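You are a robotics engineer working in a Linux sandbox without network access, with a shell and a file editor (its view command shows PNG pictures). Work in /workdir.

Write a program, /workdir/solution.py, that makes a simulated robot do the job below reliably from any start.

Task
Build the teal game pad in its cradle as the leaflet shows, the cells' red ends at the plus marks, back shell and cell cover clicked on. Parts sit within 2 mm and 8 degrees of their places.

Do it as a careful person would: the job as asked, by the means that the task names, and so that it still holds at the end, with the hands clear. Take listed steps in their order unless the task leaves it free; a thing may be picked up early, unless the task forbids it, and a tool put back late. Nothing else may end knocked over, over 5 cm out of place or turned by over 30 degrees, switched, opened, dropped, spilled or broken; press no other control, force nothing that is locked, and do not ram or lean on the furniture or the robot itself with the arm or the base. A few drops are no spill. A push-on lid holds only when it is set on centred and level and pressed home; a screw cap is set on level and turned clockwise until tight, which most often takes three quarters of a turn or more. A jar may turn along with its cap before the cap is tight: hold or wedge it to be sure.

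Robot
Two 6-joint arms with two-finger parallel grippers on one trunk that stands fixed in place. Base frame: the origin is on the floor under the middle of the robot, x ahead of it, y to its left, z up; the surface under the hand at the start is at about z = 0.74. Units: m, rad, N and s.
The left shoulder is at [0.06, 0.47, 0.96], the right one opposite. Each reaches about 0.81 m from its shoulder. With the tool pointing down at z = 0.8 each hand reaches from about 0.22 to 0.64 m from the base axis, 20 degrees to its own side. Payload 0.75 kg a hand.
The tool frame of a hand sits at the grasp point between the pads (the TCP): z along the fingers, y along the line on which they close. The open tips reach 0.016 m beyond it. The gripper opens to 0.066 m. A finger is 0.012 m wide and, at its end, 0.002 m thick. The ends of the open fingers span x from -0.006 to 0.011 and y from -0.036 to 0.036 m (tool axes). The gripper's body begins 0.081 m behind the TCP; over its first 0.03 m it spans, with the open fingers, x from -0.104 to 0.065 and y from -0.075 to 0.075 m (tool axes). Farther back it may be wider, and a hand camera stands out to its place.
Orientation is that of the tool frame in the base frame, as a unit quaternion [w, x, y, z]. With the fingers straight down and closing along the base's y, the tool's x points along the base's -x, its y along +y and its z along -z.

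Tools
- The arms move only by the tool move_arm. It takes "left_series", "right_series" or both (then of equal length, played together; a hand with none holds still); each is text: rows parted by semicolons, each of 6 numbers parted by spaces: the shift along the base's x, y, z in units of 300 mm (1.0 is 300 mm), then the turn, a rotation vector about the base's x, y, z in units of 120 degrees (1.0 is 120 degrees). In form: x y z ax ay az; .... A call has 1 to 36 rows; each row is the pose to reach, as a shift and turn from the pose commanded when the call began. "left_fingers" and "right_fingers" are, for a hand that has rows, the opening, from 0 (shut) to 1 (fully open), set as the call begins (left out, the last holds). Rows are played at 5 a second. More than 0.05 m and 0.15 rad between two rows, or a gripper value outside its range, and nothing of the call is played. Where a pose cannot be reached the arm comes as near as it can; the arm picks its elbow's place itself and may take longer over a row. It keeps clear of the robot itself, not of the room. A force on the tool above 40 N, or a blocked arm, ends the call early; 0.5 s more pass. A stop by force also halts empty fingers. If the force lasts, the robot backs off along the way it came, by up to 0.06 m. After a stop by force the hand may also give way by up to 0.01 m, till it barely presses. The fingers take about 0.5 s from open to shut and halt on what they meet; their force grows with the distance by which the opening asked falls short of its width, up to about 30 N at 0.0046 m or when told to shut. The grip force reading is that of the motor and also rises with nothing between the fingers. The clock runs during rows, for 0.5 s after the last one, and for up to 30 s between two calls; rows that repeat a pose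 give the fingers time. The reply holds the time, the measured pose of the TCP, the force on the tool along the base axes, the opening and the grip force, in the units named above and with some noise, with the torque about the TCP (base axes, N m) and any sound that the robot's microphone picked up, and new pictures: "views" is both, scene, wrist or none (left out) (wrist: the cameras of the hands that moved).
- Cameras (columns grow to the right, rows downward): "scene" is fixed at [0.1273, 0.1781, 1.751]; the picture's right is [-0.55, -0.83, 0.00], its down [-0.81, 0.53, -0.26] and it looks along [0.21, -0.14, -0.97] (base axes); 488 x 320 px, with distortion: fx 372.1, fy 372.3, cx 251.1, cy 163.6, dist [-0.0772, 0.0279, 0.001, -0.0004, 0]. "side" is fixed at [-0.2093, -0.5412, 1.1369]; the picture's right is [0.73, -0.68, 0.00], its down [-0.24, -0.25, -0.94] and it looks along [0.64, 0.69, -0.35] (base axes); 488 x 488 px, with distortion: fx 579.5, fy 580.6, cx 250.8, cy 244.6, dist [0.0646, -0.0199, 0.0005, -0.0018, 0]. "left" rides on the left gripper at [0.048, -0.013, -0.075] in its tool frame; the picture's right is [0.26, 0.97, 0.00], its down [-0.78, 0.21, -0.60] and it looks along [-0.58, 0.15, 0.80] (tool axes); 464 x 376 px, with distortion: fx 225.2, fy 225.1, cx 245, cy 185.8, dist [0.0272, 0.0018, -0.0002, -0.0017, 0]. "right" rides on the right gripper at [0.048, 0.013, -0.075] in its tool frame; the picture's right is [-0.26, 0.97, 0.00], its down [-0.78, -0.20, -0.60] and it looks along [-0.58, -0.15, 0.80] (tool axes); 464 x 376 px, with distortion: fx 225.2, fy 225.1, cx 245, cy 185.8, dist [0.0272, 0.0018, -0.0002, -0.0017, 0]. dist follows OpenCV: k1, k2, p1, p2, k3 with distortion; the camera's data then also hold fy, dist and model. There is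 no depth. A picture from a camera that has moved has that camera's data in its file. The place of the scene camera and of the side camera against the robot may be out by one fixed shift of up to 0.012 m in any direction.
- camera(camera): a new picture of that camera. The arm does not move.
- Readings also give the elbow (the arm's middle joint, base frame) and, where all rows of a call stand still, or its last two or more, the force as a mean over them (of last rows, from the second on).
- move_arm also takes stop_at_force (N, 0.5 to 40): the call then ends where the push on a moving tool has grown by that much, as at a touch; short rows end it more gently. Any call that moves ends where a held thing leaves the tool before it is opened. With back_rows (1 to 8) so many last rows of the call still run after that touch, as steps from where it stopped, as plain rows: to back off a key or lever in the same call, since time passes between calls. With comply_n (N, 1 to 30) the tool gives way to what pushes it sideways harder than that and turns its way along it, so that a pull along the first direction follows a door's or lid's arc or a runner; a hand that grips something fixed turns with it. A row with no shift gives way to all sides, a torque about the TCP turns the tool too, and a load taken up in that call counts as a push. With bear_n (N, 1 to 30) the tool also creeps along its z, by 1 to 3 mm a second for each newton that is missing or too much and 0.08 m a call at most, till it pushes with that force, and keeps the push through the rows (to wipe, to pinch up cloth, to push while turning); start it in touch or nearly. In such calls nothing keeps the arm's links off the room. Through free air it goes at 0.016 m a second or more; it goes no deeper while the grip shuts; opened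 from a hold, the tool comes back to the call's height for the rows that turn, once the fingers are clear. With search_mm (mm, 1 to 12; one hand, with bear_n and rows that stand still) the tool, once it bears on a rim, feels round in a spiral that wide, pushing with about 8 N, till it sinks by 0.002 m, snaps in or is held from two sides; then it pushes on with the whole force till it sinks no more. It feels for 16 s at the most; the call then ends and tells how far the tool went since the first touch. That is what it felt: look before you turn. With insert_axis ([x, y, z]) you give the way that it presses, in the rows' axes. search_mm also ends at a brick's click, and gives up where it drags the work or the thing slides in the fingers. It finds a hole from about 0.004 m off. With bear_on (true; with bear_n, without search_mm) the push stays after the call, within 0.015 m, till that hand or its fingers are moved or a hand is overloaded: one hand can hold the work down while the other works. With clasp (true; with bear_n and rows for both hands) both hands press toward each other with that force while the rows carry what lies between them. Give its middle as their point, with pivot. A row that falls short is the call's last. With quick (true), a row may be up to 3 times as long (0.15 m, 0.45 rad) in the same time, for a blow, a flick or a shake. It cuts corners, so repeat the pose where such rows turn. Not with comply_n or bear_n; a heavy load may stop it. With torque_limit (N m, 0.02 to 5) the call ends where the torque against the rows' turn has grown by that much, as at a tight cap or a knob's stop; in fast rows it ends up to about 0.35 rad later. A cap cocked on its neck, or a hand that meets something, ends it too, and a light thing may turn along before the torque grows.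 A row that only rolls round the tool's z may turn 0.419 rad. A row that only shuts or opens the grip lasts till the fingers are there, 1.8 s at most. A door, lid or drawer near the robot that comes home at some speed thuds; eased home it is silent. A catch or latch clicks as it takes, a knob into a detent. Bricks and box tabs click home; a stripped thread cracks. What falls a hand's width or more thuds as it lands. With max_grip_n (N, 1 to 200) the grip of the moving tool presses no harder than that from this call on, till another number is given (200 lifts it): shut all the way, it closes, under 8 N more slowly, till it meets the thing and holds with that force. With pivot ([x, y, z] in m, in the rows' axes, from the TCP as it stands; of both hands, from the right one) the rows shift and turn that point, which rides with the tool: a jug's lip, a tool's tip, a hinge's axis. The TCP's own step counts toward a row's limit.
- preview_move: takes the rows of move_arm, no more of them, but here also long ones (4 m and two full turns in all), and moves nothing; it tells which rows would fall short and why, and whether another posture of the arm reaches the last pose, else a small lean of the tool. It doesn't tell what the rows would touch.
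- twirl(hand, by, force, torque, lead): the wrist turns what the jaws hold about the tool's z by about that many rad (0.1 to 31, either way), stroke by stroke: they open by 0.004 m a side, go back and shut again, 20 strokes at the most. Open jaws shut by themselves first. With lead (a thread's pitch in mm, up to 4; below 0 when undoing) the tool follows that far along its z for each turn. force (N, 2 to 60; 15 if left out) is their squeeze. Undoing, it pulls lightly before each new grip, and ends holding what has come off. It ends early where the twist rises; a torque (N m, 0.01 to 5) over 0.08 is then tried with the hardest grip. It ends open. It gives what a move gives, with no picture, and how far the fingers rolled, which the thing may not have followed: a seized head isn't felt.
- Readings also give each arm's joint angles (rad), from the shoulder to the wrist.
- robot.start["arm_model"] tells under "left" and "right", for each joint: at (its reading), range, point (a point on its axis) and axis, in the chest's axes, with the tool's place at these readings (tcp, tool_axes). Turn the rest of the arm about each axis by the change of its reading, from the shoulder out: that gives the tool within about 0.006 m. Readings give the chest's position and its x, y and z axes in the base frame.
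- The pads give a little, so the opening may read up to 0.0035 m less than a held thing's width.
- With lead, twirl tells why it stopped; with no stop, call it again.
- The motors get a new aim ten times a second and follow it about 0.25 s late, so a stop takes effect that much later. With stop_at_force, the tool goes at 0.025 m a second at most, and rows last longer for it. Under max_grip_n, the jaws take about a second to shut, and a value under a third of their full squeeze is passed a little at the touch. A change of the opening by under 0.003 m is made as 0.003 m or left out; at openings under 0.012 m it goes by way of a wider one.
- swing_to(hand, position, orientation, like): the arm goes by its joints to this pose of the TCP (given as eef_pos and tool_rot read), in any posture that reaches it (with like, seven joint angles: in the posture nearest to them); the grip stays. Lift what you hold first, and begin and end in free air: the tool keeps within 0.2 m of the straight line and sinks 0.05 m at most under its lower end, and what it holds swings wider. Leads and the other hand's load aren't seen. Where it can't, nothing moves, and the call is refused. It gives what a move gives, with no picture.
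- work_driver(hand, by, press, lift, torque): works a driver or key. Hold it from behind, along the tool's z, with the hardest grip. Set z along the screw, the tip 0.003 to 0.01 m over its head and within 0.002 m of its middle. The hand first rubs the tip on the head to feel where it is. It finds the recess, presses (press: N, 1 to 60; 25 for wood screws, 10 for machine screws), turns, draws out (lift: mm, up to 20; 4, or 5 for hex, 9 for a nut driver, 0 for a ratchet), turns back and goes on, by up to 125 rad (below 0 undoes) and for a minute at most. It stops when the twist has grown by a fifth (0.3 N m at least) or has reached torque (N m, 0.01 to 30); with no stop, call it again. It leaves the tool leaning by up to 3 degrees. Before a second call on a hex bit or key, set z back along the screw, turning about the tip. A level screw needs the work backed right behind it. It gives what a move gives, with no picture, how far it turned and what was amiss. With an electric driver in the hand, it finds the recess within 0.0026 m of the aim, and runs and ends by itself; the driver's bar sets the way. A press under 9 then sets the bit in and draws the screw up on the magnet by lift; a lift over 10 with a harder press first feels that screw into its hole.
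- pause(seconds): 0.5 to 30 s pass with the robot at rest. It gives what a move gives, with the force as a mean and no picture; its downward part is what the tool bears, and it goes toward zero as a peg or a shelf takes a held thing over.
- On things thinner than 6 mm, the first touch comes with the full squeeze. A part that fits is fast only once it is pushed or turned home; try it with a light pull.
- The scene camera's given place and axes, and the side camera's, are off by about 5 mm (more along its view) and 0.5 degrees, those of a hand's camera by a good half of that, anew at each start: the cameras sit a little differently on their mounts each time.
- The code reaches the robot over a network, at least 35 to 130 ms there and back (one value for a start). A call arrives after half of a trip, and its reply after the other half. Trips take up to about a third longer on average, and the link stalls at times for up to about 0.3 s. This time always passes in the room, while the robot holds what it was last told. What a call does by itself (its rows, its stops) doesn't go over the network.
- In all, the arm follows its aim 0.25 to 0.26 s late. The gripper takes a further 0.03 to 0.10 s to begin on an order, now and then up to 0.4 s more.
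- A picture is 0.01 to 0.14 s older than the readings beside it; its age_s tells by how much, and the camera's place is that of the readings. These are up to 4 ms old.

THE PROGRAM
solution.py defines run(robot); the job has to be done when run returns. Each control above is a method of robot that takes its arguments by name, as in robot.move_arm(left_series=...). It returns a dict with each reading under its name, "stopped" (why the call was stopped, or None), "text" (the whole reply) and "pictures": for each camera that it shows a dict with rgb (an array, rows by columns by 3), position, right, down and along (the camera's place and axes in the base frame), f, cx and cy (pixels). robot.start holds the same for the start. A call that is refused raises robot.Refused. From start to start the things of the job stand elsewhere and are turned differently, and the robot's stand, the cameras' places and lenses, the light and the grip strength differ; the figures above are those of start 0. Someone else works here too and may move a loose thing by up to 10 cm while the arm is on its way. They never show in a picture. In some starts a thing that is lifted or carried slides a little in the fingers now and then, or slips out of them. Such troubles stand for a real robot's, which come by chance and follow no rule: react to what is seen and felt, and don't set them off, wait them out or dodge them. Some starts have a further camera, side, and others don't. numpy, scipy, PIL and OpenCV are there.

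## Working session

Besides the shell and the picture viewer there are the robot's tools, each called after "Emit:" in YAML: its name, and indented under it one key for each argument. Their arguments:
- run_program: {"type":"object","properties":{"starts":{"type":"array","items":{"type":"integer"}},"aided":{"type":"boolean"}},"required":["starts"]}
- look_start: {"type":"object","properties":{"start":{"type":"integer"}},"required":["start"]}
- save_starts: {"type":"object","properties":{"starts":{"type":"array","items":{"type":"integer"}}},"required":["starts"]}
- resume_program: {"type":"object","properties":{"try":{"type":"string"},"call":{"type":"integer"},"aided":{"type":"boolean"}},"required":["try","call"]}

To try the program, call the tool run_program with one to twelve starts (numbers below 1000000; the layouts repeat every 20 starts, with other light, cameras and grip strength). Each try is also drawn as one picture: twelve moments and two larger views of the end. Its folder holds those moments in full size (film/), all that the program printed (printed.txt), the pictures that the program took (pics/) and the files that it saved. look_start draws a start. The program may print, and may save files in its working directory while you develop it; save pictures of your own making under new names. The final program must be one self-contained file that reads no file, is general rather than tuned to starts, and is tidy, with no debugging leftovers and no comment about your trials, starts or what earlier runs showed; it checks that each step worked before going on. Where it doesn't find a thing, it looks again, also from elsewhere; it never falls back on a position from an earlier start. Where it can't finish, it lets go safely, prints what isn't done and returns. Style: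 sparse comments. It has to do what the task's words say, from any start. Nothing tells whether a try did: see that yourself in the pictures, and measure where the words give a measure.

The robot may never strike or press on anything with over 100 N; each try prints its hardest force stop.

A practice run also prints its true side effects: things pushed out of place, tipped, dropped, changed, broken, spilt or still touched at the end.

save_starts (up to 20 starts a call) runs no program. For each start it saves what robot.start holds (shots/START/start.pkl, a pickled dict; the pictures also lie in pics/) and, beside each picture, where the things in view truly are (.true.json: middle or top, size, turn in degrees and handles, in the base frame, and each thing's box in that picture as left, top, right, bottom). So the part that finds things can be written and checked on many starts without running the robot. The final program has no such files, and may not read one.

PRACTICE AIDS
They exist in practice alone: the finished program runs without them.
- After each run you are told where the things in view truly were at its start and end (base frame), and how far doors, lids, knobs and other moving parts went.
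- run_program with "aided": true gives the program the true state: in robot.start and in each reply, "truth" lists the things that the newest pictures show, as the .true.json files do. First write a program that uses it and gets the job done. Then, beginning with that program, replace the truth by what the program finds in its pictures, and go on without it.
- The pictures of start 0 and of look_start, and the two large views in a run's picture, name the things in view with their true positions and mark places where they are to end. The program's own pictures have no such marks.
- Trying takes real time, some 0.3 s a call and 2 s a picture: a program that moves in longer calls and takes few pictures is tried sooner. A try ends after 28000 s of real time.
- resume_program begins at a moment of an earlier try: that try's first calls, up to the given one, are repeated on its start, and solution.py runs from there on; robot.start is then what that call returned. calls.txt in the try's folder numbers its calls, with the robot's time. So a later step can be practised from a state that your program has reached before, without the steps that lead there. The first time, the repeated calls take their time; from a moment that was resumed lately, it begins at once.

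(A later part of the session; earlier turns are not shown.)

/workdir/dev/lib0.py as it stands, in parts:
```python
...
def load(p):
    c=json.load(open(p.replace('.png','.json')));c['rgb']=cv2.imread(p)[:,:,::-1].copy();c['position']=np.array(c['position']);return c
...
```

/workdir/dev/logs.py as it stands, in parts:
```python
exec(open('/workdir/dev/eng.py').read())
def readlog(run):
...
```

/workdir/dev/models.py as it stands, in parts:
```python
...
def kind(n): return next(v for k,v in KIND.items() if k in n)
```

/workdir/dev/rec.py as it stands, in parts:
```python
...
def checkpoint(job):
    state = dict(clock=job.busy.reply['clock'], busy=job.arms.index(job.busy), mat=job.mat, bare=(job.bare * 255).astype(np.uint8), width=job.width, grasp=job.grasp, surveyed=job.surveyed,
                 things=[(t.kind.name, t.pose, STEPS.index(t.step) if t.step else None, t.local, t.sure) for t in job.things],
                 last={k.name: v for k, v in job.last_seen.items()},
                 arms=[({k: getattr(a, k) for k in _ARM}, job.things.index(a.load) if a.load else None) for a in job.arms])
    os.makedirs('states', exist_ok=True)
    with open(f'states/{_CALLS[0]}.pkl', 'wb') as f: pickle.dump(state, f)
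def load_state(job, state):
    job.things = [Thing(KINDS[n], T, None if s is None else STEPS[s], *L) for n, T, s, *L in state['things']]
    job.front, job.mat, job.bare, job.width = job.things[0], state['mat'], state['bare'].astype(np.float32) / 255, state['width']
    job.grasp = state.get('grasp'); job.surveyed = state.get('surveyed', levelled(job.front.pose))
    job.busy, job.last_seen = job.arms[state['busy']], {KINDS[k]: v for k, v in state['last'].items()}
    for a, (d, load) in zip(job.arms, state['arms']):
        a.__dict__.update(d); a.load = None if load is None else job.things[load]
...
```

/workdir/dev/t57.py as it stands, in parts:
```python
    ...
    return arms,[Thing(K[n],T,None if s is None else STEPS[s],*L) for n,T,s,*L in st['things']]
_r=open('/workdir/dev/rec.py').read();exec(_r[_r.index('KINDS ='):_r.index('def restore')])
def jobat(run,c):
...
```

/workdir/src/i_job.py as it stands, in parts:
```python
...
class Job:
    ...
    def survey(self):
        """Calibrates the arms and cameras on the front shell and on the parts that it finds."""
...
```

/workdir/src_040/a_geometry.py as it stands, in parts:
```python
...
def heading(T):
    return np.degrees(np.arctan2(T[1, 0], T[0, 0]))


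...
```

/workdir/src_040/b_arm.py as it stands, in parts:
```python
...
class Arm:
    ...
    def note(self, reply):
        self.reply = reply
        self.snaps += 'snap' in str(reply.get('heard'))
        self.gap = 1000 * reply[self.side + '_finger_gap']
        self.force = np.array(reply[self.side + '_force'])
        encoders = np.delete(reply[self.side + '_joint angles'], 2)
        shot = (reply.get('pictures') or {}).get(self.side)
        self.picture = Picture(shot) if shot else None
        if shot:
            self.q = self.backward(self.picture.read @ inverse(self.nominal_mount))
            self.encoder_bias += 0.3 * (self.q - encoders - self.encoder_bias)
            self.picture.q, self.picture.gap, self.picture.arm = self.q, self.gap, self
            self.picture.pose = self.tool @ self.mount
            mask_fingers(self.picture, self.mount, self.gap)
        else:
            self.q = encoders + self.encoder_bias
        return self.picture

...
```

```bash
cd /workdir; cat src/g_planning.py; cat dev/rec.py; cat build.sh final.sh; cat dev/x11.py
```

```text
# ---------------------------------------------------------------- planning

MAT = np.array([390.0, 640.0])
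TRUNK = 176.0
FALLEN = 35
CHANCE = np.random.default_rng(0)
PICK_STROKE, RELEASE_STROKE = 11.0, 3.5
HAND_CORNERS = np.vstack([BODY[ConvexHull(BODY).vertices], on_fingers(finger_section(TIP[2]), FULL_GAP)[:, 1::2].reshape(-1, 3)])
VIEW_TURNS = np.array([aimed((0, 0, 0), yaw, lean) @ turned(X, side) for yaw, lean, side in itertools.product(
    range(0, 360, 20), range(-30, 61, 6), range(-24, 25, 12))])


class Relief:
    """The heights of the known things round a spot, a cell to the millimetre."""
    HALF = 230
    MARGINS = ((0, 0.2, 12), (1, 0.5, 2.5), (2, 0.8, 1.2), (3, 1.1, 0.6), (5, 1.4, 0.3))

    def __init__(self, things, spot):
        self.origin = spot[:2] - self.HALF
        self.heights = np.full((2 * self.HALF,) * 2, TABLE, np.float32)
        for thing in things:
            points = carry(thing.pose, thing.kind.shape.skin[0])
            np.maximum.at(self.heights, self.cells(points), points[:, 2].astype(np.float32))
        self.widened = {}

    def cells(self, points):
        at = np.clip(points[..., :2] - self.origin, 0, 2 * self.HALF - 1).astype(int)
        return at[..., 0], at[..., 1]

    def above(self, points, radius):
        """How far the points lie above the highest thing within the radius."""
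        if radius not in self.widened:
            form = cv2.MORPH_ELLIPSE if radius < 8 else cv2.MORPH_RECT
            self.widened[radius] = cv2.dilate(self.heights, cv2.getStructuringElement(form, (2 * radius + 1,) * 2))
        return points[..., 2] - self.widened[radius][self.cells(points)]

    def footing(self, shape, T):
        """How far the shape must be lifted from T to lie on what is there."""
        return -np.percentile(self.above(carry(T, shape.skin[0][:400]), 0), 12)

    def clash(self, shape, poses):
        """A cost for each pose in which the shape would come down on something."""
        points = carry_all(poses, shape.skin[0][:400]) * (1, 1, 0) + Z * TABLE
        return 30 * (self.above(points, 3) < -1).any(1)

    def crowding(self, tools, widths, stroke):
        """A cost for each tool pose that grows as the hand comes near things."""
        cost = np.zeros(len(tools))
        for width in np.unique(widths):
            same = widths == width
            hand = np.vstack([on_fingers(FINGER_SKIN, min(gap, FULL_GAP)).reshape(-1, 3) for gap in (width, width + stroke)])
            points = carry_all(tools[same], hand)
            for radius, margin, price in self.MARGINS:
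                cost[same] += price * np.clip(margin - self.above(points, radius).min(1), 0, 3 if radius == 0 else 1)
        room = self.above(carry_all(tools, BODY), 16).min(1)
        return cost + np.where(room < 6, np.inf, 6 * np.exp(-np.maximum(room, 0) / 10))

    def stroke(self, tool, width):
        """How far the fingers have room to open."""
        return min((11, 9, 7, 5.5, 4), key=lambda stroke: (1 + stroke / 10) * self.crowding(tool[None], np.array([width]), stroke)[0] + 25 / stroke)


def strain(arm, tools):
    """A cost for each tool pose that grows toward the limits of the arm, the trunk and the leaflets behind the mat."""
    q = arm.joints_for(tools)
    spare = np.minimum(q - LOWEST, HIGHEST - q)
    cost = (np.array([2, 2.5, 7, 2, 3, 4]) * np.exp(-np.maximum(spare, -0.03) / (0.1, 0.06, 0.12, 0.2, 0.12, 0.12))).sum(-1)
    x, y, z = np.moveaxis(carry_all(tools, HAND_CORNERS), -1, 0)
    behind = x - (arm.mat[0] + MAT[0] / 2) - 0.5 * (z - TABLE) + 30 * (abs(y - arm.mat[1]) > MAT[1] / 2 + 90)
    cost += np.clip(behind.max(1) / 15 + 1, 0, 2.5) ** 2
    barred = (x < TRUNK) | (np.hypot(x - arm.shoulder[0], y - arm.shoulder[1]) < 165)
    barred |= (abs(y - arm.mat[1]) > MAT[1] / 2 + 40) & (z < TABLE + 45) & (HAND_CORNERS[:, 2] < 0)
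    return np.where((spare < (0.05, -0.03, 0.01, 0.1, 0.05, 0.1)).any(-1) | barred.any(1), np.inf, cost)


def grasp_costs(arm, kind, poses, relief, stroke, limit=25):
    """The cost of each grasp of the part in each of the poses, and the tool's poses for them."""
    grasps, widths, _ = kind.grasps
    tools = poses[:, None] @ grasps
    cost = np.full(tools.shape[:2], np.inf)
    lean = np.degrees(np.arccos(np.clip(-tools[..., 2, 2], -1, 1)))
    k = np.nonzero((lean < 56) & (abs(tools[..., 2, 1]) < 0.6))
    if len(k[0]):
        sight = np.degrees(np.arccos(-tools[k][:, 2, :3] @ unit(TIP - arm.mount[:3, 3])))
        tilt = np.degrees(np.arcsin(tools[k][:, 2, 1]))
        cost[k] = (lean[k] / 28) ** 2 + (np.maximum(sight - 22, 0) / 26) ** 2 + (tilt / 15) ** 2
        cost[k] += np.maximum(strain(arm, tools[k]), strain(arm, lifted(tools[k], 65)))
    k = np.nonzero(cost < 25)
    if len(k[0]):
        cost[k] += relief.crowding(tools[k], widths[k[1]], stroke)
    return np.where(cost < limit, cost, np.inf), tools


def cheapest(cost, tools):
    """For each arm and grasp the least cost over the poses, and the tool's pose for it."""
    arms, grasps = np.indices(cost[:, 0].shape)
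    best = arms, cost.argmin(1), grasps
    return cost[best], tools[best]


@dataclass
class Transfer:
    """One grasp that takes a thing from where it lies to its seat or to a spot on the mat."""
    cost: float
    arm: Arm
    thing: Thing
    number: int
    pick: np.ndarray
    put: np.ndarray
    seats: bool

    def __post_init__(self):
        self.grasp, self.width, _ = (column[self.number] for column in self.thing.kind.grasps)


def leaning_on(rest, shape, tilts):
    """The rest, tilted by each of the angles about either level axis and set on the plane, with a cost for each."""
    poses = [(turned(axis, tilt) @ rest, (tilt / 9) ** 2) for tilt in tilts for axis in (X, Y)[:1 + bool(tilt)]]
    return [lifted(T, -carry(T, shape.corners)[:, 2].min()) for T, _ in poses], np.array([cost for _, cost in poses])


def plan_transfer(arms, things, thing, goals, spots, detour, whim=0.0):
    """The best first leg toward one of either arm's goals: straight there, or to a free spot from which the thing is taken anew.

    A thing that has fallen over is stood up in one or more legs, and may be let go with a tilt.
    The whim varies the choice of grasp and admits more cramped ones."""
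    kind, others = thing.kind, [other for other in things if other is not thing]

    def costs(poses, *surroundings):
        each = zip(arms, np.broadcast_to(poses, (len(arms), *poses.shape[-3:])))
        return [np.array(column) for column in zip(*(grasp_costs(arm, kind, own, *surroundings) for arm, own in each))]

    here, own = Relief(others, thing.middle), kind.grasps[2] + whim * CHANCE.random(len(kind.grasps[2]))
    for stroke in (PICK_STROKE, PICK_STROKE / 2):
        first, picks = cheapest(*costs(thing.pose @ kind.symmetries, here, stroke, 25 + 22 * whim))
        if (own + first).min() < 12:
            break
    last, puts = cheapest(*costs(goals, Relief(others, goals[0, 0, :3, 3]), RELEASE_STROKE))
    onward = own + 1.5 * (last + [strain(arm, tools) for arm, tools in zip(arms, puts)])
    onward[:, kind.grasps[2] >= MAKESHIFT] = np.inf
    seats = np.ones(last.shape, bool)
    fallen = kind.tumble(thing.pose) > FALLEN
    yaws = np.array([turned(Z, yaw) for yaw in range(0, 360, 30 if fallen else 15)])
    rests = sorted((rest for rest in kind.rests if kind.tumble(rest) < 135), key=kind.tumble) if fallen else kind.rests[:1]
    for rest in rests if np.isfinite(first).any() else ():
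        if (first + onward).min() <= max(onward.min() + (own + first).min() + detour, 45 * (rest is not kind.rests[0])) < np.inf:
            break
        tilted, wobble = leaning_on(rest, kind.shape, (0, -10, 10, -20, 20) if fallen else (0,))
        for spot, before in itertools.product(spots[:3 if fallen else 5], [onward]):
            poses = np.vstack([pose((*spot, TABLE)) @ yaws @ T for T in tilted])
            there = Relief(others, poses[0, :3, 3])
            cost, tools = costs(poses, there, PICK_STROKE)
            cost += there.clash(kind.shape, poses)[:, None]
            later = (cost[:, :len(yaws)] + before[:, None]).min((0, 2))
            total, tools = cheapest(detour + 0.5 * own + 0.6 * cost + np.add.outer(wobble, later).reshape(-1, 1), tools)
            better = total < onward
            onward, puts[better], seats[better] = np.minimum(total, onward), tools[better], False
    best = np.unravel_index((first + onward).argmin(), first.shape)
    return Transfer((first + onward)[best], arms[best[0]], thing, best[1], picks[best], puts[best], seats[best])


def obstacles(arms, things, thing):
    """The loose things near this one, first those without which it is easiest to take."""
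    skin = cKDTree(carry(thing.pose, thing.kind.shape.skin[0]))
    gaps = {other: skin.query(carry(other.pose, other.kind.shape.skin[0][:2000]))[0].min()
            for other in things if other is not thing and other.local is None and other.sure}

    def ease(without):
        relief = Relief([other for other in things if other not in (thing, without)], thing.middle)
        return min(grasp_costs(arm, thing.kind, thing.pose @ thing.kind.symmetries, relief, PICK_STROKE / 2)[0].min() for arm in arms)

    costs = {other: ease(other) for other in gaps if gaps[other] < 110}
    return sorted((other for other in costs if np.isfinite(costs[other]) or gaps[other] < 40), key=lambda other: (costs[other], gaps[other]))


def viewpoint(arm, target, distance, ray, yaw=None):
    """A pose from which the hand's camera sees the target, about along the ray: (cost, pose)."""
    tools = VIEW_TURNS.copy()
    rays = tools[:, :3, :3] @ unit([-0.4, -0.1 * arm.sign, 0.92])
    tools[:, :3, 3] = target - distance * rays - tools[:, :3, :3] @ arm.mount[:3, 3]
    low = np.maximum(SAFE_HEIGHT - carry_all(tools, HAND_CORNERS)[..., 2].min(1), 0)
    tools[:, :3, 3] -= rays * (low / np.maximum(-rays[:, 2], 0.3))[:, None]
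    cost = strain(arm, tools) + (angle(rays, ray) / 16) ** 2 + low / 60
    if yaw is None:
        cost += 0.3 * abs(arm.joints_for(tools) - arm.q).max(1)
    else:
        cost += (angle(tools[:, :3, 1], aimed(target, yaw)[:3, 1]) / 25) ** 2
    return cost.min(), tools[cost.argmin()]


import os, pickle, time
_T0 = time.time()
_CALLS = [0]
def trace(*a):
    with open('trace.txt', 'a') as f:
        with np.printoptions(precision=2, suppress=True, linewidth=200):
            print(f'[{_CALLS[0]}]', *[round(float(x), 2) if isinstance(x, (float, np.floating)) else x for x in a], file=f)
def dump(**k):
    with open('log.pkl', 'ab') as f: pickle.dump(dict(call=_CALLS[0], **k), f)
def record(arm, path, free):
    dump(what='follow', side=arm.side, path=np.array(path), free=free, q=arm.q, aim=arm.aim, seen=arm.picture is not None, errors=arm.errors.copy(), force=arm.force)
def slim(r):
    r = {k: v for k, v in r.items() if k not in ('text',)}
    if r.get('pictures'): r['pictures'] = {n: {k: v for k, v in p.items() if k != 'rgb'} for n, p in r['pictures'].items()}
    return r
class Recorder:
    def __init__(self, robot):
        self.robot, self.start, self.Refused = robot, robot.start, robot.Refused
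        dump(what='start', reply=slim(robot.start))
    def __getattr__(self, name):
        def call(**k):
            r = getattr(self.robot, name)(**k); _CALLS[0] += 1
            dump(what='call', name=name, args=k, reply=slim(r))
            extra = {k: v for k, v in r.items() if v and not k.startswith(('left_', 'right_', 'chest', 'clock', 'text', 'pictures', 'truth', 'stops so')) and 'joints allow' not in k}
            if extra: trace(extra)
            return r
        return call
def shown(sighting, thing, why=''):
    dump(what='sight', side=sighting.picture.arm.side, kind=thing.kind.name, camera=sighting.camera, pose=sighting.pose, support=sighting.support, count=sighting.count, why=why, mount=sighting.picture.arm.mount, gap=sighting.picture.gap)

KINDS = {k.name: k for k in [*KEYS.values(), MENU, CROSS, MOTOR, SHOULDER, SQUARE, NARROW, BOARD, CELL, BACK, COVER, FRONT, CRADLE]}
_ARM = ('mount', 'errors', 'encoder_bias', 'drift_doubt', 'opening', 'hold', 'aim', 'astray', 'mat', 'q')
def checkpoint(job):
    state = dict(clock=job.busy.reply['clock'], busy=job.arms.index(job.busy), mat=job.mat, bare=(job.bare * 255).astype(np.uint8), width=job.width, grasp=job.grasp, surveyed=job.surveyed,
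                 things=[(t.kind.name, t.pose, STEPS.index(t.step) if t.step else None, t.local, t.sure) for t in job.things],
                 last={k.name: v for k, v in job.last_seen.items()},
                 arms=[({k: getattr(a, k) for k in _ARM}, job.things.index(a.load) if a.load else None) for a in job.arms])
    os.makedirs('states', exist_ok=True)
    with open(f'states/{_CALLS[0]}.pkl', 'wb') as f: pickle.dump(state, f)
def load_state(job, state):
    job.things = [Thing(KINDS[n], T, None if s is None else STEPS[s], *L) for n, T, s, *L in state['things']]
    job.front, job.mat, job.bare, job.width = job.things[0], state['mat'], state['bare'].astype(np.float32) / 255, state['width']
    job.grasp = state.get('grasp'); job.surveyed = state.get('surveyed', levelled(job.front.pose))
    job.busy, job.last_seen = job.arms[state['busy']], {KINDS[k]: v for k, v in state['last'].items()}
    for a, (d, load) in zip(job.arms, state['arms']):
        a.__dict__.update(d); a.load = None if load is None else job.things[load]
def restore(job):
    if job.robot.start['clock'] < 1: return False
    import glob
    s = os.getcwd().split('_start')[-1].split('_')[0]
    for f in sorted(glob.glob(f'../*_start{s}*/states/*.pkl'), reverse=True):
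        state = pickle.load(open(f, 'rb'))
        if abs(state['clock'] - job.robot.start['clock']) < 0.02:
            load_state(job, state); _CALLS[0] = int(os.path.basename(f)[:-4]); trace('restored', f); return True
    raise SystemExit('no state')
def skip_steps():
    n = int(os.getcwd().split('_start')[-1].split('_')[0])
    todo = {1: STEPS[4:], 2: STEPS[14:], 3: STEPS[7:11] + STEPS[14:], 4: STEPS[9:11] + STEPS[14:], 5: STEPS[9:11]}.get(n // 100, STEPS)
    Job.open_steps = lambda self: [step for step in todo if not any(thing.step is step for thing in self.things)]
def told(plan):
    trace('STEP', plan.thing.kind.name, plan.arm.side, plan.cost, 'seat' if plan.seats else 'relay', 'lean', angle(plan.pick[:3, 2], -Z), angle(plan.put[:3, 2], -Z), plan.thing.middle, 'width', plan.width, plan.thing.sure, 'at', carry(plan.grasp, TIP))
#!/bin/bash
cd /workdir; cat src/*.py dev/rec.py "$@" > solution.py; python -c "import ast;ast.parse(open('solution.py').read())"
#!/bin/bash
cd /workdir; cat src/*.py | grep -v '# dev$' > solution.py; python -c "import ast;ast.parse(open('solution.py').read())"
python -m pyflakes solution.py 2>/dev/null; grep -n "trace\|dump\|shown(\|told(\|record(\|open(\|__import__" solution.py; wc solution.py; awk 'length>150' solution.py | wc -l

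def skip_steps():
    Job.open_steps = lambda self: [step for step in STEPS[7:9] if not any(thing.step is step for thing in self.things) and _CALLS[0] < 260]
```

```bash
cd /workdir; cat dev/spot.py; cat dev/sheet.py; ls runs/040_start90 | head; ls runs/040_start90/film; ls runs/040_start90/pics | tail -3; grep -c . runs/040_start90/calls.txt
```

```text
import sys,glob,json,cv2,numpy as np
run=sys.argv[1];c=np.array(eval(sys.argv[2]),float);a,b=int(sys.argv[3]),int(sys.argv[4]);r=int(sys.argv[5]) if len(sys.argv)>5 else 45
ims=[]
for f in sorted(glob.glob(f'runs/{run}/pics/*.json'),key=lambda f:int(f.split('/')[-1].split('_')[0])):
    n=int(f.split('/')[-1].split('_')[0])
    if not a<=n<=b: continue
    d=json.load(open(f));w=c-np.array(d['position'])*1000;z=w@d['along']
    u,v=int(d['cx']+d['f']*(w@d['right'])/z),int(d['cy']+d['f']*(w@d['down'])/z)
    if z>20 and r<u<464-r and r<v<376-r and z<200:
        im=cv2.imread(f[:-4]+'png')[v-r:v+r,u-r:u+r];im=cv2.resize((255*(im/255.)**.7).astype(np.uint8),(190,190),interpolation=cv2.INTER_CUBIC)
        cv2.putText(im,str(n),(3,14),0,0.5,(0,255,255),1);ims.append(im)
ims=ims[:40];cols=8
while len(ims)%cols: ims.append(np.zeros_like(ims[0]))
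cv2.imwrite('sheet.png',np.vstack([np.hstack(ims[i:i+cols]) for i in range(0,len(ims),cols)]));print(len(ims))
import sys,glob,cv2,numpy as np
run,a,b=sys.argv[1],int(sys.argv[2]),int(sys.argv[3])
o=eval('dict('+(sys.argv[4] if len(sys.argv)>4 else '')+')')
step=o.get('step',1);cols=o.get('cols',5);box=o.get('box');s=o.get('s',0.6)
fs=[f for f in sorted(glob.glob(f'runs/{run}/pics/*.png'),key=lambda f:int(f.split('/')[-1].split('_')[0])) if a<=int(f.split('/')[-1].split('_')[0])<=b]
if 'only' in o: fs=[f for f in fs if int(f.split('/')[-1].split('_')[0]) in o['only']]
fs=fs[::step];ims=[]
for f in fs:
    im=cv2.imread(f)
    if box: im=im[box[1]:box[3],box[0]:box[2]]
    im=(255*(im/255.)**o.get('gam',0.7)).astype(np.uint8)
    im=cv2.resize(im,None,fx=s,fy=s,interpolation=cv2.INTER_AREA if s<1 else cv2.INTER_CUBIC)
    cv2.putText(im,f.split('/')[-1][:-4],(3,14),0,0.5,(0,255,255),1);ims.append(im)
while len(ims)%cols: ims.append(np.zeros_like(ims[0]))
cv2.imwrite('/workdir/sheet.png',np.vstack([np.hstack(ims[i:i+cols]) for i in range(0,len(ims),cols)]));print(len(fs))
calls.txt
film
film.png
pics
printed.txt
solution.py
00_0s.png
01_61s.png
02_118s.png
03_229s.png
04_361s.png
05_570s.png
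06_874s.png
07_1078s.png
08_1331s.png
09_1640s.png
10_2026s.png
11_2384s.png
882_right.png
883_right.json
883_right.png
818
```

```bash
cd /workdir; cat src/c_vision.py | sed -n 1,208p
```

```text
# ---------------------------------------------------------------- pictures

class Picture:
    """One picture of a hand camera, with the camera's pose in the base frame."""

    def __init__(self, shot):
        self.rgb = np.ascontiguousarray(shot['rgb'])
        self.size = np.array(self.rgb.shape[1::-1])
        self.focal = np.array([shot['f'], shot.get('fy', shot['f'])], float)
        self.centre = np.array([shot['cx'], shot['cy']], float)
        self.dist = np.array(shot.get('dist', np.zeros(5)), float)
        u, _, vt = np.linalg.svd(np.array([shot['right'], shot['down'], shot['along']]).T)
        self.read = pose(np.array(shot['position']) * 1000, u @ vt)
        self.pose = self.read.copy()
        self.tones = 12 * np.sqrt(self.smooth + 12)
        self.masked = np.zeros(self.rgb.shape[:2], np.uint8)
        self.gain = np.ones(3, np.float32)

    @property
    def smooth(self):
        return cv2.GaussianBlur(self.rgb.astype(np.float32), (0, 0), 0.7)

    def colours(self, pixels):
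        """Hue in degrees, chroma and value at the pixels."""
        rgb = ((sample(self.tones, pixels) / 12) ** 2 - 12) * self.gain
        colours = cv2.cvtColor(rgb.reshape(1, -1, 3), cv2.COLOR_RGB2HSV).reshape(rgb.shape)
        colours[..., 1] *= colours[..., 2]
        return colours

    @cached_property
    def edge_maps(self):
        """For eight directions, how clear an edge across that direction lies near each pixel."""
        gx, gy = (cv2.Sobel(self.tones, cv2.CV_32F, *order) / 8 for order in ((1, 0), (0, 1)))
        slopes = [np.linalg.norm(gx * np.cos(a) + gy * np.sin(a), axis=2) for a in np.arange(8) * np.pi / 8]
        pure = [np.maximum(slopes[k] - slopes[k - 4], 0).astype(np.float32) for k in range(8)]
        return np.array([cv2.dilate(255 * m / (m + 4), np.ones((3, 3))) for m in pure], np.uint8)

    def project(self, points):
        """Pixels of points given in the camera's frame."""
        k1, k2, p1, p2 = self.dist[:4]
        x, y = (np.clip(points[..., k] / np.maximum(points[..., 2], 1), -3, 3) for k in (0, 1))
        r = x * x + y * y
        gain = 1 + r * (k1 + r * k2)
        return np.stack([x * gain + 2 * p1 * x * y + p2 * (r + 2 * x * x),
                         y * gain + 2 * p2 * x * y + p1 * (r + 2 * y * y)], -1) * self.focal + self.centre

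    def pixels(self, points):
        return self.project(carry(inverse(self.pose), points))

    def framed(self, pixels, margin=3):
        return ((pixels >= margin) & (pixels < self.size - margin - 1)).all(-1)

    def clear(self, pixels, margin=3):
        """Which pixels lie in the picture and beside the fingers."""
        at = np.clip(pixels + 0.5, 0, self.size - 1).astype(int)
        return self.framed(pixels, margin) & (self.masked[at[..., 1], at[..., 0]] == 0)


def sample(image, pixels):
    flat = pixels.reshape(-1, pixels.shape[-2], 2).astype(np.float32)
    values = cv2.remap(image, flat, None, cv2.INTER_LINEAR, borderMode=cv2.BORDER_REPLICATE)
    return values.reshape(pixels.shape[:-1] + image.shape[2:])


def visible_edges(picture, shape, T, others=()):
    """Indices of the shape's edge points that the picture shows; poses are in the camera's frame."""
    k = shape.facing(inverse(T)[:3, 3])
    k = k[picture.clear(picture.project(carry(T, shape.points[k])))]
    for other, U in others:
        back = inverse(U)
        k = k[~other.hides(carry(back @ T, shape.points[k] + 0.45 * shape.free[k]), back[:3, 3])]
    return k


def distinct_edges(picture, shape, T, k):
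    """Drops the creases that run so close to another edge that the picture cannot part them."""
    _, uv, normals = edge_frames(picture, T, shape.points[k], shape.tangents[k])
    way = inverse(T)[:3, 3] - shape.points[k]
    crease = ((way * shape.first[k]).sum(1) > 0) == ((way * shape.second[k]).sum(1) > 0)
    a, b = cKDTree(uv).query_pairs(4.5, output_type='ndarray').T
    a, b = np.r_[a, b], np.r_[b, a]
    apart = abs(((uv[a] - uv[b]) * normals[a]).sum(1))
    crowded = (apart > 0.5) & (apart < 3.5) & (abs((normals[a] * normals[b]).sum(1)) > 0.9) & crease[a]
    crowded &= abs(((shape.points[k[a]] - shape.points[k[b]]) * unit(shape.first + shape.second)[k[a]]).sum(1)) > 0.4
    return np.delete(k, a[crowded])


def edge_frames(picture, T, points, tangents):
    """Camera-frame points, their pixels and the edges' normals in the picture."""
    P = carry(T, points)
    uv = picture.project(P)
    along = unit(picture.project(P + 0.1 * tangents @ T[:3, :3].T) - uv)
    return P, uv, along[:, ::-1] * (1, -1)


def nearest_edges(picture, uv, normals, spread):
    """For each pixel the offset along its normal to the likeliest edge, and that edge's strength."""
    reach = np.ceil(2.2 * spread + 1.5)
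    t = np.arange(-reach, reach + 0.25, 0.5)
    line = uv[:, None] + normals[:, None] * t[:, None]
    side = normals[:, None, ::-1] * (1, -1)
    profile = sum(sample(picture.tones, line + k * side) for k in (-1.2, 0, 1.2)) / 3
    slope = np.linalg.norm(profile[:, 2:] - profile[:, :-2], axis=2)
    left, mid, right = slope[:, :-2], slope[:, 1:-1], slope[:, 2:]
    peaks = (mid >= left) & (mid > right) & picture.clear(line[:, 2:-2], 1)
    worth = peaks * mid ** 2 / (mid ** 2 + 6 ** 2) * mid ** 0.3 * np.exp(-0.5 * (t[2:-2] / spread) ** 2)
    rows, best = np.arange(len(uv)), worth.argmax(1)
    a, b, c = left[rows, best], mid[rows, best], right[rows, best]
    offset = t[2:-2][best] + 0.25 * (a - c) / np.minimum(a - 2 * b + c, -1e-6)
    found = worth[rows, best] > 0
    return np.where(found, offset, 0), b * found


def pixel_motion(picture, T, P, normals):
    """How far a nudge of T moves the points P along their normals, in pixels."""
    across = normals * picture.focal / P[:, 2:]
    by_point = np.c_[across, -(across * P[:, :2]).sum(1) / P[:, 2]]
    return np.c_[by_point, np.cross(P - T[:3, 3], by_point)]


def edge_equations(picture, T, points, tangents, spread):
    """Residuals in pixels, their weights, and their derivatives by a nudge of T."""
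    P, uv, normals = edge_frames(picture, T, points, tangents)
    offset, strength = nearest_edges(picture, uv, normals, spread)
    return offset, strength ** 2 / (strength ** 2 + 5 ** 2), pixel_motion(picture, T, P, normals)


@dataclass
class Sighting:
    """A pose fitted in one picture, with its information matrix, and the share and amount of edges that bear it out."""
    picture: Picture
    pose: np.ndarray
    information: np.ndarray
    support: float
    count: int
    evidence: float = 0.0

    def __post_init__(self):
        self.camera = self.picture.pose.copy()
        self.pose = pose(self.pose[:3, 3], spin(spin_of(self.pose)))


def doubt(across, height, tilt, yaw):
    """An information matrix from standard deviations in mm and degrees."""
    return np.diag(np.r_[across, across, height, np.radians([tilt, tilt, yaw])] ** -2.0)


def both(R):
    return np.kron(np.eye(2), R)


def fit(picture, shape, start, prior, spreads=(4, 2.5, 1.5, 1, 0.8), others=(), mean=None):
    """Moves the shape from its start till its edges lie on the picture's; all poses are in the base frame."""
    back = inverse(picture.pose)
    axes = both(back[:3, :3])
    T, mean, prior = back @ start, back @ (start if mean is None else mean), axes @ prior @ axes.T
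    others = [(other, back @ U) for other, U in others]
    for index, spread in enumerate(spreads):
        if index % 2 == 0:
            k = distinct_edges(picture, shape, T, visible_edges(picture, shape, T, others))
            if len(k) < 12:
                return Sighting(picture, start, np.zeros((6, 6)), 0.0, 0)
            k = k[::len(k) // 600 + 1]
        for _ in range(2):
            offset, weight, J = edge_equations(picture, T, shape.points[k], shape.tangents[k], spread)
            step, pull = np.zeros(6), prior @ difference(mean, T)
            for _ in range(3):
                w = weight / (1 + ((offset - J @ step) / (0.6 * spread + 0.1)) ** 2) ** 2
                H = J.T @ (J * w[:, None])
                step = np.linalg.solve(H + prior, J.T @ (w * offset) + pull)
            T = nudged(T, step)
    merit, uv = weight * np.exp(-0.5 * ((offset - J @ step) / 0.7) ** 2), picture.project(carry(T, shape.points[k]))
    evidence = ((merit - 0.1) / cKDTree(uv).query_ball_point(uv, 1.8, return_length=True)).sum()
    return Sighting(picture, picture.pose @ T, axes.T @ H @ axes, merit.mean(), len(k), evidence)


def sweep(picture, shape, T, radius, others=()):
    """The level shift of T within the radius at which its edges best meet the picture's: (merit, pose)."""
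    back = inverse(picture.pose)
    k = visible_edges(picture, shape, back @ T, [(other, back @ U) for other, U in others])
    if len(k) < 12:
        return 0.0, T
    k = k[::len(k) // 120 + 1]
    P, uv, normals = edge_frames(picture, back @ T, shape.points[k], shape.tangents[k])
    motion = np.stack([picture.project(P + back[:3, axis]) - uv for axis in (0, 1)])
    pitch = 1.5 / np.linalg.norm(motion, axis=2).mean()
    line = np.arange(-(radius // pitch), radius // pitch + 1) * pitch
    shifts = np.stack(np.meshgrid(line, line), -1).reshape(-1, 2)
    shifts = shifts[np.linalg.norm(shifts, axis=1) <= radius]
    at = np.clip(uv + 0.5 + np.tensordot(shifts, motion, 1), 0, picture.size - 1).astype(int)
    direction = np.round(np.arctan2(normals[:, 1], normals[:, 0]) * 8 / np.pi).astype(int) % 8
    column, row = at[..., 0], at[..., 1]
    merit = np.where(picture.masked[row, column], 50, picture.edge_maps[direction, row, column]).mean(1) / 255
    merit *= 1 - 0.08 * (shifts ** 2).sum(1) / max(radius, 1) ** 2
    best = merit.argmax()
    return merit[best], shifted(T, np.r_[shifts[best], 0])


def squareness(picture, T):
    """How clearly a square shows at the origin of T, as a complex number with four times its turn as the angle."""
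    line = np.linspace(-7, 7, 57)
    patch = np.stack([*np.meshgrid(line, line), np.zeros((57, 57))], -1)
    pixels = picture.pixels(carry(T, patch))
    down, across = np.gradient(cv2.GaussianBlur(sample(picture.tones, pixels).mean(2), (0, 0), 1.2))
    slope = (across + 1j * down) * picture.clear(pixels) * (np.linalg.norm(patch, axis=2) < 6.5)
    return (slope ** 4 / (abs(slope) ** 2 + 1e-9)).sum() / ((abs(slope) ** 2).sum() + 1e-9)
```

```bash
cd /workdir; cat dev/eng.py | head -60; cat runs/040_start90/pics/883_right.json; cat dev/ed.py; ls dev
```

```text
import sys,glob,pickle,json,time
for _f in sorted(glob.glob('/workdir/src/*.py')):
    exec(compile(open(_f).read(),_f,'exec'))
def trace(*a): pass
def record(*a): pass
def shown(*a): pass
np.set_printoptions(precision=2,suppress=True,linewidth=200)
def getviews(run):
    out=[]
    for l in pickle.load(open(f'/workdir/runs/{run}/log.pkl','rb')):
        if l['tag']=='view':
            p=Picture(l['r']['pictures'][l['side']]);p.side=l['side'];p.r=l['r'];p.cmd=l['cmd'];p.run=run;p.gap=l['r'][l['side']+'_finger_gap']*1000;out.append(p)
    return out
def loadpic(path):
    c=json.load(open(path.replace('.png','.json')));c['rgb']=cv2.imread(path)[:,:,::-1].copy();return Picture(c)
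def draw(p,items,s=3,box=None,gam=0.7,col=(0,0,255),rot=True):
    im=(255*(p.rgb[:,:,::-1]/255.)**gam).astype(np.uint8)
    x0,y0,x1,y1=[int(v) for v in box] if box is not None else (0,0,*p.size)
    M=np.array([[s,0,-s*x0+(s-1)/2],[0,s,-s*y0+(s-1)/2]],float)
    im=cv2.warpAffine(im,M,(int((x1-x0)*s),int((y1-y0)*s)),flags=cv2.INTER_CUBIC)
    for it in items:
        if isinstance(it,tuple):
            sh,T=it[:2];k=visible_edges(p,sh,T,it[2] if len(it)>2 else ());uv=p.project(carry(T,sh.points[k]))
        else: uv=it
        for u in uv@M[:,:2].T+M[:,2]:
            if 0<=u[0]<im.shape[1]-1 and 0<=u[1]<im.shape[0]-1: im[int(u[1]):int(u[1])+2,int(u[0]):int(u[0])+2]=col
    return im[::-1,::-1].copy() if rot else im
def tile(ims,cols,out='/workdir/tmp/a.png'):
    H=max(i.shape[0] for i in ims);W=max(i.shape[1] for i in ims)
    ims=[cv2.copyMakeBorder(i,0,H-i.shape[0],0,W-i.shape[1],0) for i in ims]
    while len(ims)%cols: ims.append(ims[0]*0)
    cv2.imwrite(out,np.vstack([np.hstack(ims[i:i+cols]) for i in range(0,len(ims),cols)]))
def label(im,t): cv2.putText(im,str(t),(3,14),0,0.5,(0,255,255),1);return im
def darkmask(p):
    s=cv2.GaussianBlur(p.rgb.astype(np.float32),(0,0),1.2);mx=s.max(2);mn=s.min(2)
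    m=((mx<np.percentile(mx,90)*0.5)&(mx-mn<0.3*mx+4)).astype(np.uint8)
    m=cv2.morphologyEx(m,cv2.MORPH_OPEN,np.ones((7,7)));p.masked=cv2.dilate(m,np.ones((7,7)))
def simplefit(p,sh,T,spreads=(5,3,2,1.3,1,0.8),others=(),sig=(30,30,30,.2,.2,.2)):
    T0=T;I=np.diag(1/np.array(sig,float)**2)
    for sp in spreads:
        k=visible_edges(p,sh,T,others)
        if len(k)<8: return T,0,0
        for it in range(3):
            r,w,J=edge_equations(p,T,sh.points[k],sh.tangents[k],sp)
            d=np.zeros(6);e=difference(T0,T)
            for _ in range(3):
                W=w/(1+((r-J@d)/(0.6*sp))**2)**2
                d=np.linalg.solve(J.T@(J*W[:,None])+I,J.T@(W*r)+I@e)
            T=nudged(T,d)
    return T,float((w*(abs(r)<0.7)).mean()),len(k)
_Shape=Shape
_memo={'rec':None,'play':None}
def _along(self,a,b):
    if _memo['play'] is not None: n=next(_memo['play'])
    else:
        n=max(1,round(np.linalg.norm(b-a)/self.spacing))
        if _memo['rec'] is not None: _memo['rec'].append(n)
    return a+(b-a)*((np.arange(n)+0.5)/n)[:,None]
Shape._along=_along
def parjac(mk,par,free):
{"position": [0.5302, -0.068, 0.9162], "right": [0.9284, -0.3712, -0.0194], "down": [-0.3419, -0.8732, 0.3474], "along": [-0.1458, -0.3159, -0.9375], "f": 225.2, "cx": 245.0, "cy": 185.8, "fy": 225.1, "dist": [0.0272, 0.0018, -0.0002, -0.0017, 0], "model": "radial", "age_s": 0.041}def sub(path, old, new):
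    path='/workdir/src/'+[f for f in __import__('os').listdir('/workdir/src') if f.startswith(path)][0]
    s=open(path).read()
    assert s.count(old)==1, (path, s.count(old), old[:70])
    open(path,'w').write(s.replace(old,new))
def between(path, start, end, new):
    path='/workdir/src/'+[f for f in __import__('os').listdir('/workdir/src') if f.startswith(path)][0]
    s=open(path).read()
    assert s.count(start)==1, (path, s.count(start), start[:70])
    a=s.index(start); b=s.index(end,a+1)
    open(path,'w').write(s[:a]+new+s[b:])
cal9.py
col.py
colplot.py
crop.py
crops.py
data.py
det.py
e1.py
e2.py
e3.py
e4.py
e5.py
ed.py
ends.py
eng.py
findpad.py
fingerfit.py
held.py
kin.py
lib0.py
logs.py
mkref.py
models.py
motors.py
ortho.py
plot.py
rank.py
rec.py
sets.py
sheet.py
shellfit.py
show.py
sp.py
spot.py
sum.py
sv.py
t1.py
t10.py
t100.py
t101.py
t102.py
t103.py
t104.py
t105.py
t106.py
t107.py
t108.py
t109.py
t11.py
t110.py
t12.py
t13.py
t14.py
t15.py
t16.py
t17.py
t18.py
t19.py
t2.py
t20.py
t21.py
t22.py
t23.py
t24.py
t25.py
t26.py
t27.py
t28.py
t29.py
t3.py
t30.py
t31.py
t32.py
t33.py
t34.py
t35.py
t36.py
t37.py
t38.py
t39.py
t4.py
t40.py
t41.py
t42.py
t43.py
t44.py
t45.py
t46.py
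t47.py
t48.py
t49.py
t5.py
t50.py
t51.py
t52.py
t53.py
t54.py
t55.py
t56.py
t57.py
t58.py
t59.py
t6.py
t60.py
t61.py
t62.py
t63.py
t64.py
t65.py
t66.py
t67.py
t68.py
t69.py
t7.py
t70.py
t71.py
t72.py
t73.py
t74.py
t75.py
t76.py
t77.py
t78.py
t79.py
t8.py
t80.py
t81.py
t82.py
t83.py
t84.py
t85.py
t86.py
t87.py
t88.py
t89.py
t9.py
t90.py
t91.py
t92.py
t93.py
t94.py
t95.py
t96.py
t97.py
t98.py
t99.py
v8.py
x1.py
x10.py
x11.py
x2.py
x3.py
x4.py
x5.py
x6.py
zoomat.py
```

```bash
cd /workdir; cat > dev/off.py <<'E'
exec(open('/workdir/dev/eng.py').read())
import os
def dump(**k): pass
def told(p): pass
def shotfiles(run):
    return sorted([f for f in glob.glob(f'/workdir/runs/{run}/pics/*.png') if f.endswith(('left.png','right.png'))],key=lambda f:int(os.path.basename(f).split('_')[0]))
def number(f): return int(os.path.basename(f).split('_')[0])
def shot(f):
    c=json.load(open(f[:-3]+'json'));c['rgb']=cv2.imread(f)[:,:,::-1].copy();return c
def blank(gap=0.066):
    r={'stopped':None,'clock':0}
    for s in ('left','right'): r.update({s+'_finger_gap':gap,s+'_force':[0,0,0],s+'_joint angles':[0.5,0.2,0,1.5,0,1.4,0.5]})
    return r
class Fake:
    Refused=ValueError
    def __init__(s,run): s.files=[f for f in shotfiles(run) if number(f)>0]; s.start=blank()
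    def swing_to(s,**k): return blank()
    def move_arm(s,views='none',**k): return blank()
def offline(run):
    cache=f'/workdir/tmp/{run}.pkl'
    robot=Fake(run);job=Job(robot)
    def view_from(arm,T):
        f=robot.files.pop(0);side=f.split('_')[-1][:-4];arm=job.arms[side=='right'];job.busy=arm
        r=blank();r['pictures']={side:shot(f)};return arm.note(r)
    job.view_from=view_from
    src=open('/workdir/dev/rec.py').read()
    g=globals();exec(src[src.index('KINDS ='):src.index('def restore')],g)
    if os.path.exists(cache): load_state(job,pickle.load(open(cache,'rb')));return job
    job.survey();g['_CALLS']=[0];os.chdir('/workdir/tmp');checkpoint(job);os.rename('states/0.pkl',cache);os.chdir('/workdir');print('next',robot.files[0])
    return job
def view(job,run,n,gap=66):
    f,=[f for f in shotfiles(run) if number(f)==n];side=f.split('_')[-1][:-4];arm=job.arms[side=='right']
    r=blank(gap/1000);r['pictures']={side:shot(f)};job.busy=arm;return arm.note(r)
E
cat > dev/t111.py <<'E'
exec(open('/workdir/dev/off.py').read())
job=offline('040_start90')
for t in job.things: print(t.kind.name,t.middle,heading(t.pose),t.sure)
E
time python dev/t111.py; ls runs/040_start90/pics | head -4
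```

```text
next /workdir/runs/040_start90/pics/069_right.png
front shell [523.14  48.36 763.87] -89.72036137750756 True
cradle [523.14  48.36 749.32] -89.72036137750756 True
back shell [651.11  63.48 753.9 ] 95.15163330874935 True
cover [421.42 262.79 744.77] 98.31666994381462 True
square pad [580.42 317.86 756.24] 2.3365523199470806 True
square pad [583.7  251.55 755.25] 2.318999229333851 True
board [690.05 264.63 756.33] -87.61330641630761 True
cell [404.98   5.28 745.56] -121.13185006211326 True
cell [399.79 155.78 746.46] -14.234853114488448 True
narrow pad [585.28 199.76 756.16] 2.320368434615134 True
cross key [ 487.86 -217.18  745.45] 11.713378264311457 True
orange key [ 594.66 -231.09  747.65] -0.00016157793728975483 True
white key [ 444.43 -158.97  747.86] -0.0002272170256971414 True
menu key [ 547.   -178.15  747.35] 45.70204889178047 True
shoulder key [348.92  62.1  745.73] 66.11287263098728 True
shoulder key [ 488.88 -122.3   745.96] -176.73191477925235 True
purple key [563.82 -94.29 747.42] -0.0006458554665163059 True
motor [ 622.   -105.19  752.36] -0.0004749082930227309 True
motor [449.57  48.64 751.73] -0.001318043230631573 True
menu key [ 482.18 -278.8   747.15] 132.79864783510908 True
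pink key [ 423.87 -298.08  748.02] 5.763996317575288e-05 True
000_left.json
000_left.png
000_right.json
000_right.png
real	0m39.348s
user	0m41.152s
sys	0m0.744s
```

```bash
cd /workdir; python dev/spot.py 040_start90 "(585,200,756)" 505 700 62; python - <<'E'
import glob
print([f.split('/')[-1][:-4] for f in sorted(glob.glob('/workdir/runs/040_start90/pics/*.png'),key=lambda f:int(f.split('/')[-1].split('_')[0])) if 510<=int(f.split('/')[-1].split('_')[0])<=640])
E
```

```text
32
['510_left', '511_left', '512_left', '514_left', '515_left', '519_left', '522_left', '524_left', '525_left', '526_left', '527_left', '528_left', '529_left', '530_left', '531_left', '532_left', '533_left', '534_left', '535_left', '536_left', '537_left', '538_left', '540_right', '541_right', '542_right', '543_right', '544_right', '545_right', '546_right', '547_right', '548_right', '551_left', '552_left', '553_left', '554_left', '556_left', '557_left', '562_left', '564_left', '565_left', '566_left', '567_left', '568_left', '569_left', '570_left', '571_left', '572_left', '574_left', '575_left', '576_left', '578_left', '579_left', '580_left', '581_left', '582_left', '583_left', '584_left', '587_left', '588_left', '589_left', '590_left', '591_left', '592_left', '593_left', '594_left', '595_left', '596_left', '598_right', '599_right', '600_right', '601_right', '602_right', '603_right', '604_right', '606_right', '607_right', '609_left', '610_left', '611_left', '612_left', '613_left', '614_left', '615_left', '617_right', '618_right', '619_right', '620_right', '621_right', '622_right', '623_right', '624_right', '625_right', '627_left', '628_left', '629_left', '630_left', '631_left', '633_left', '634_left', '636_right', '637_right', '638_right', '639_right', '640_right']
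```

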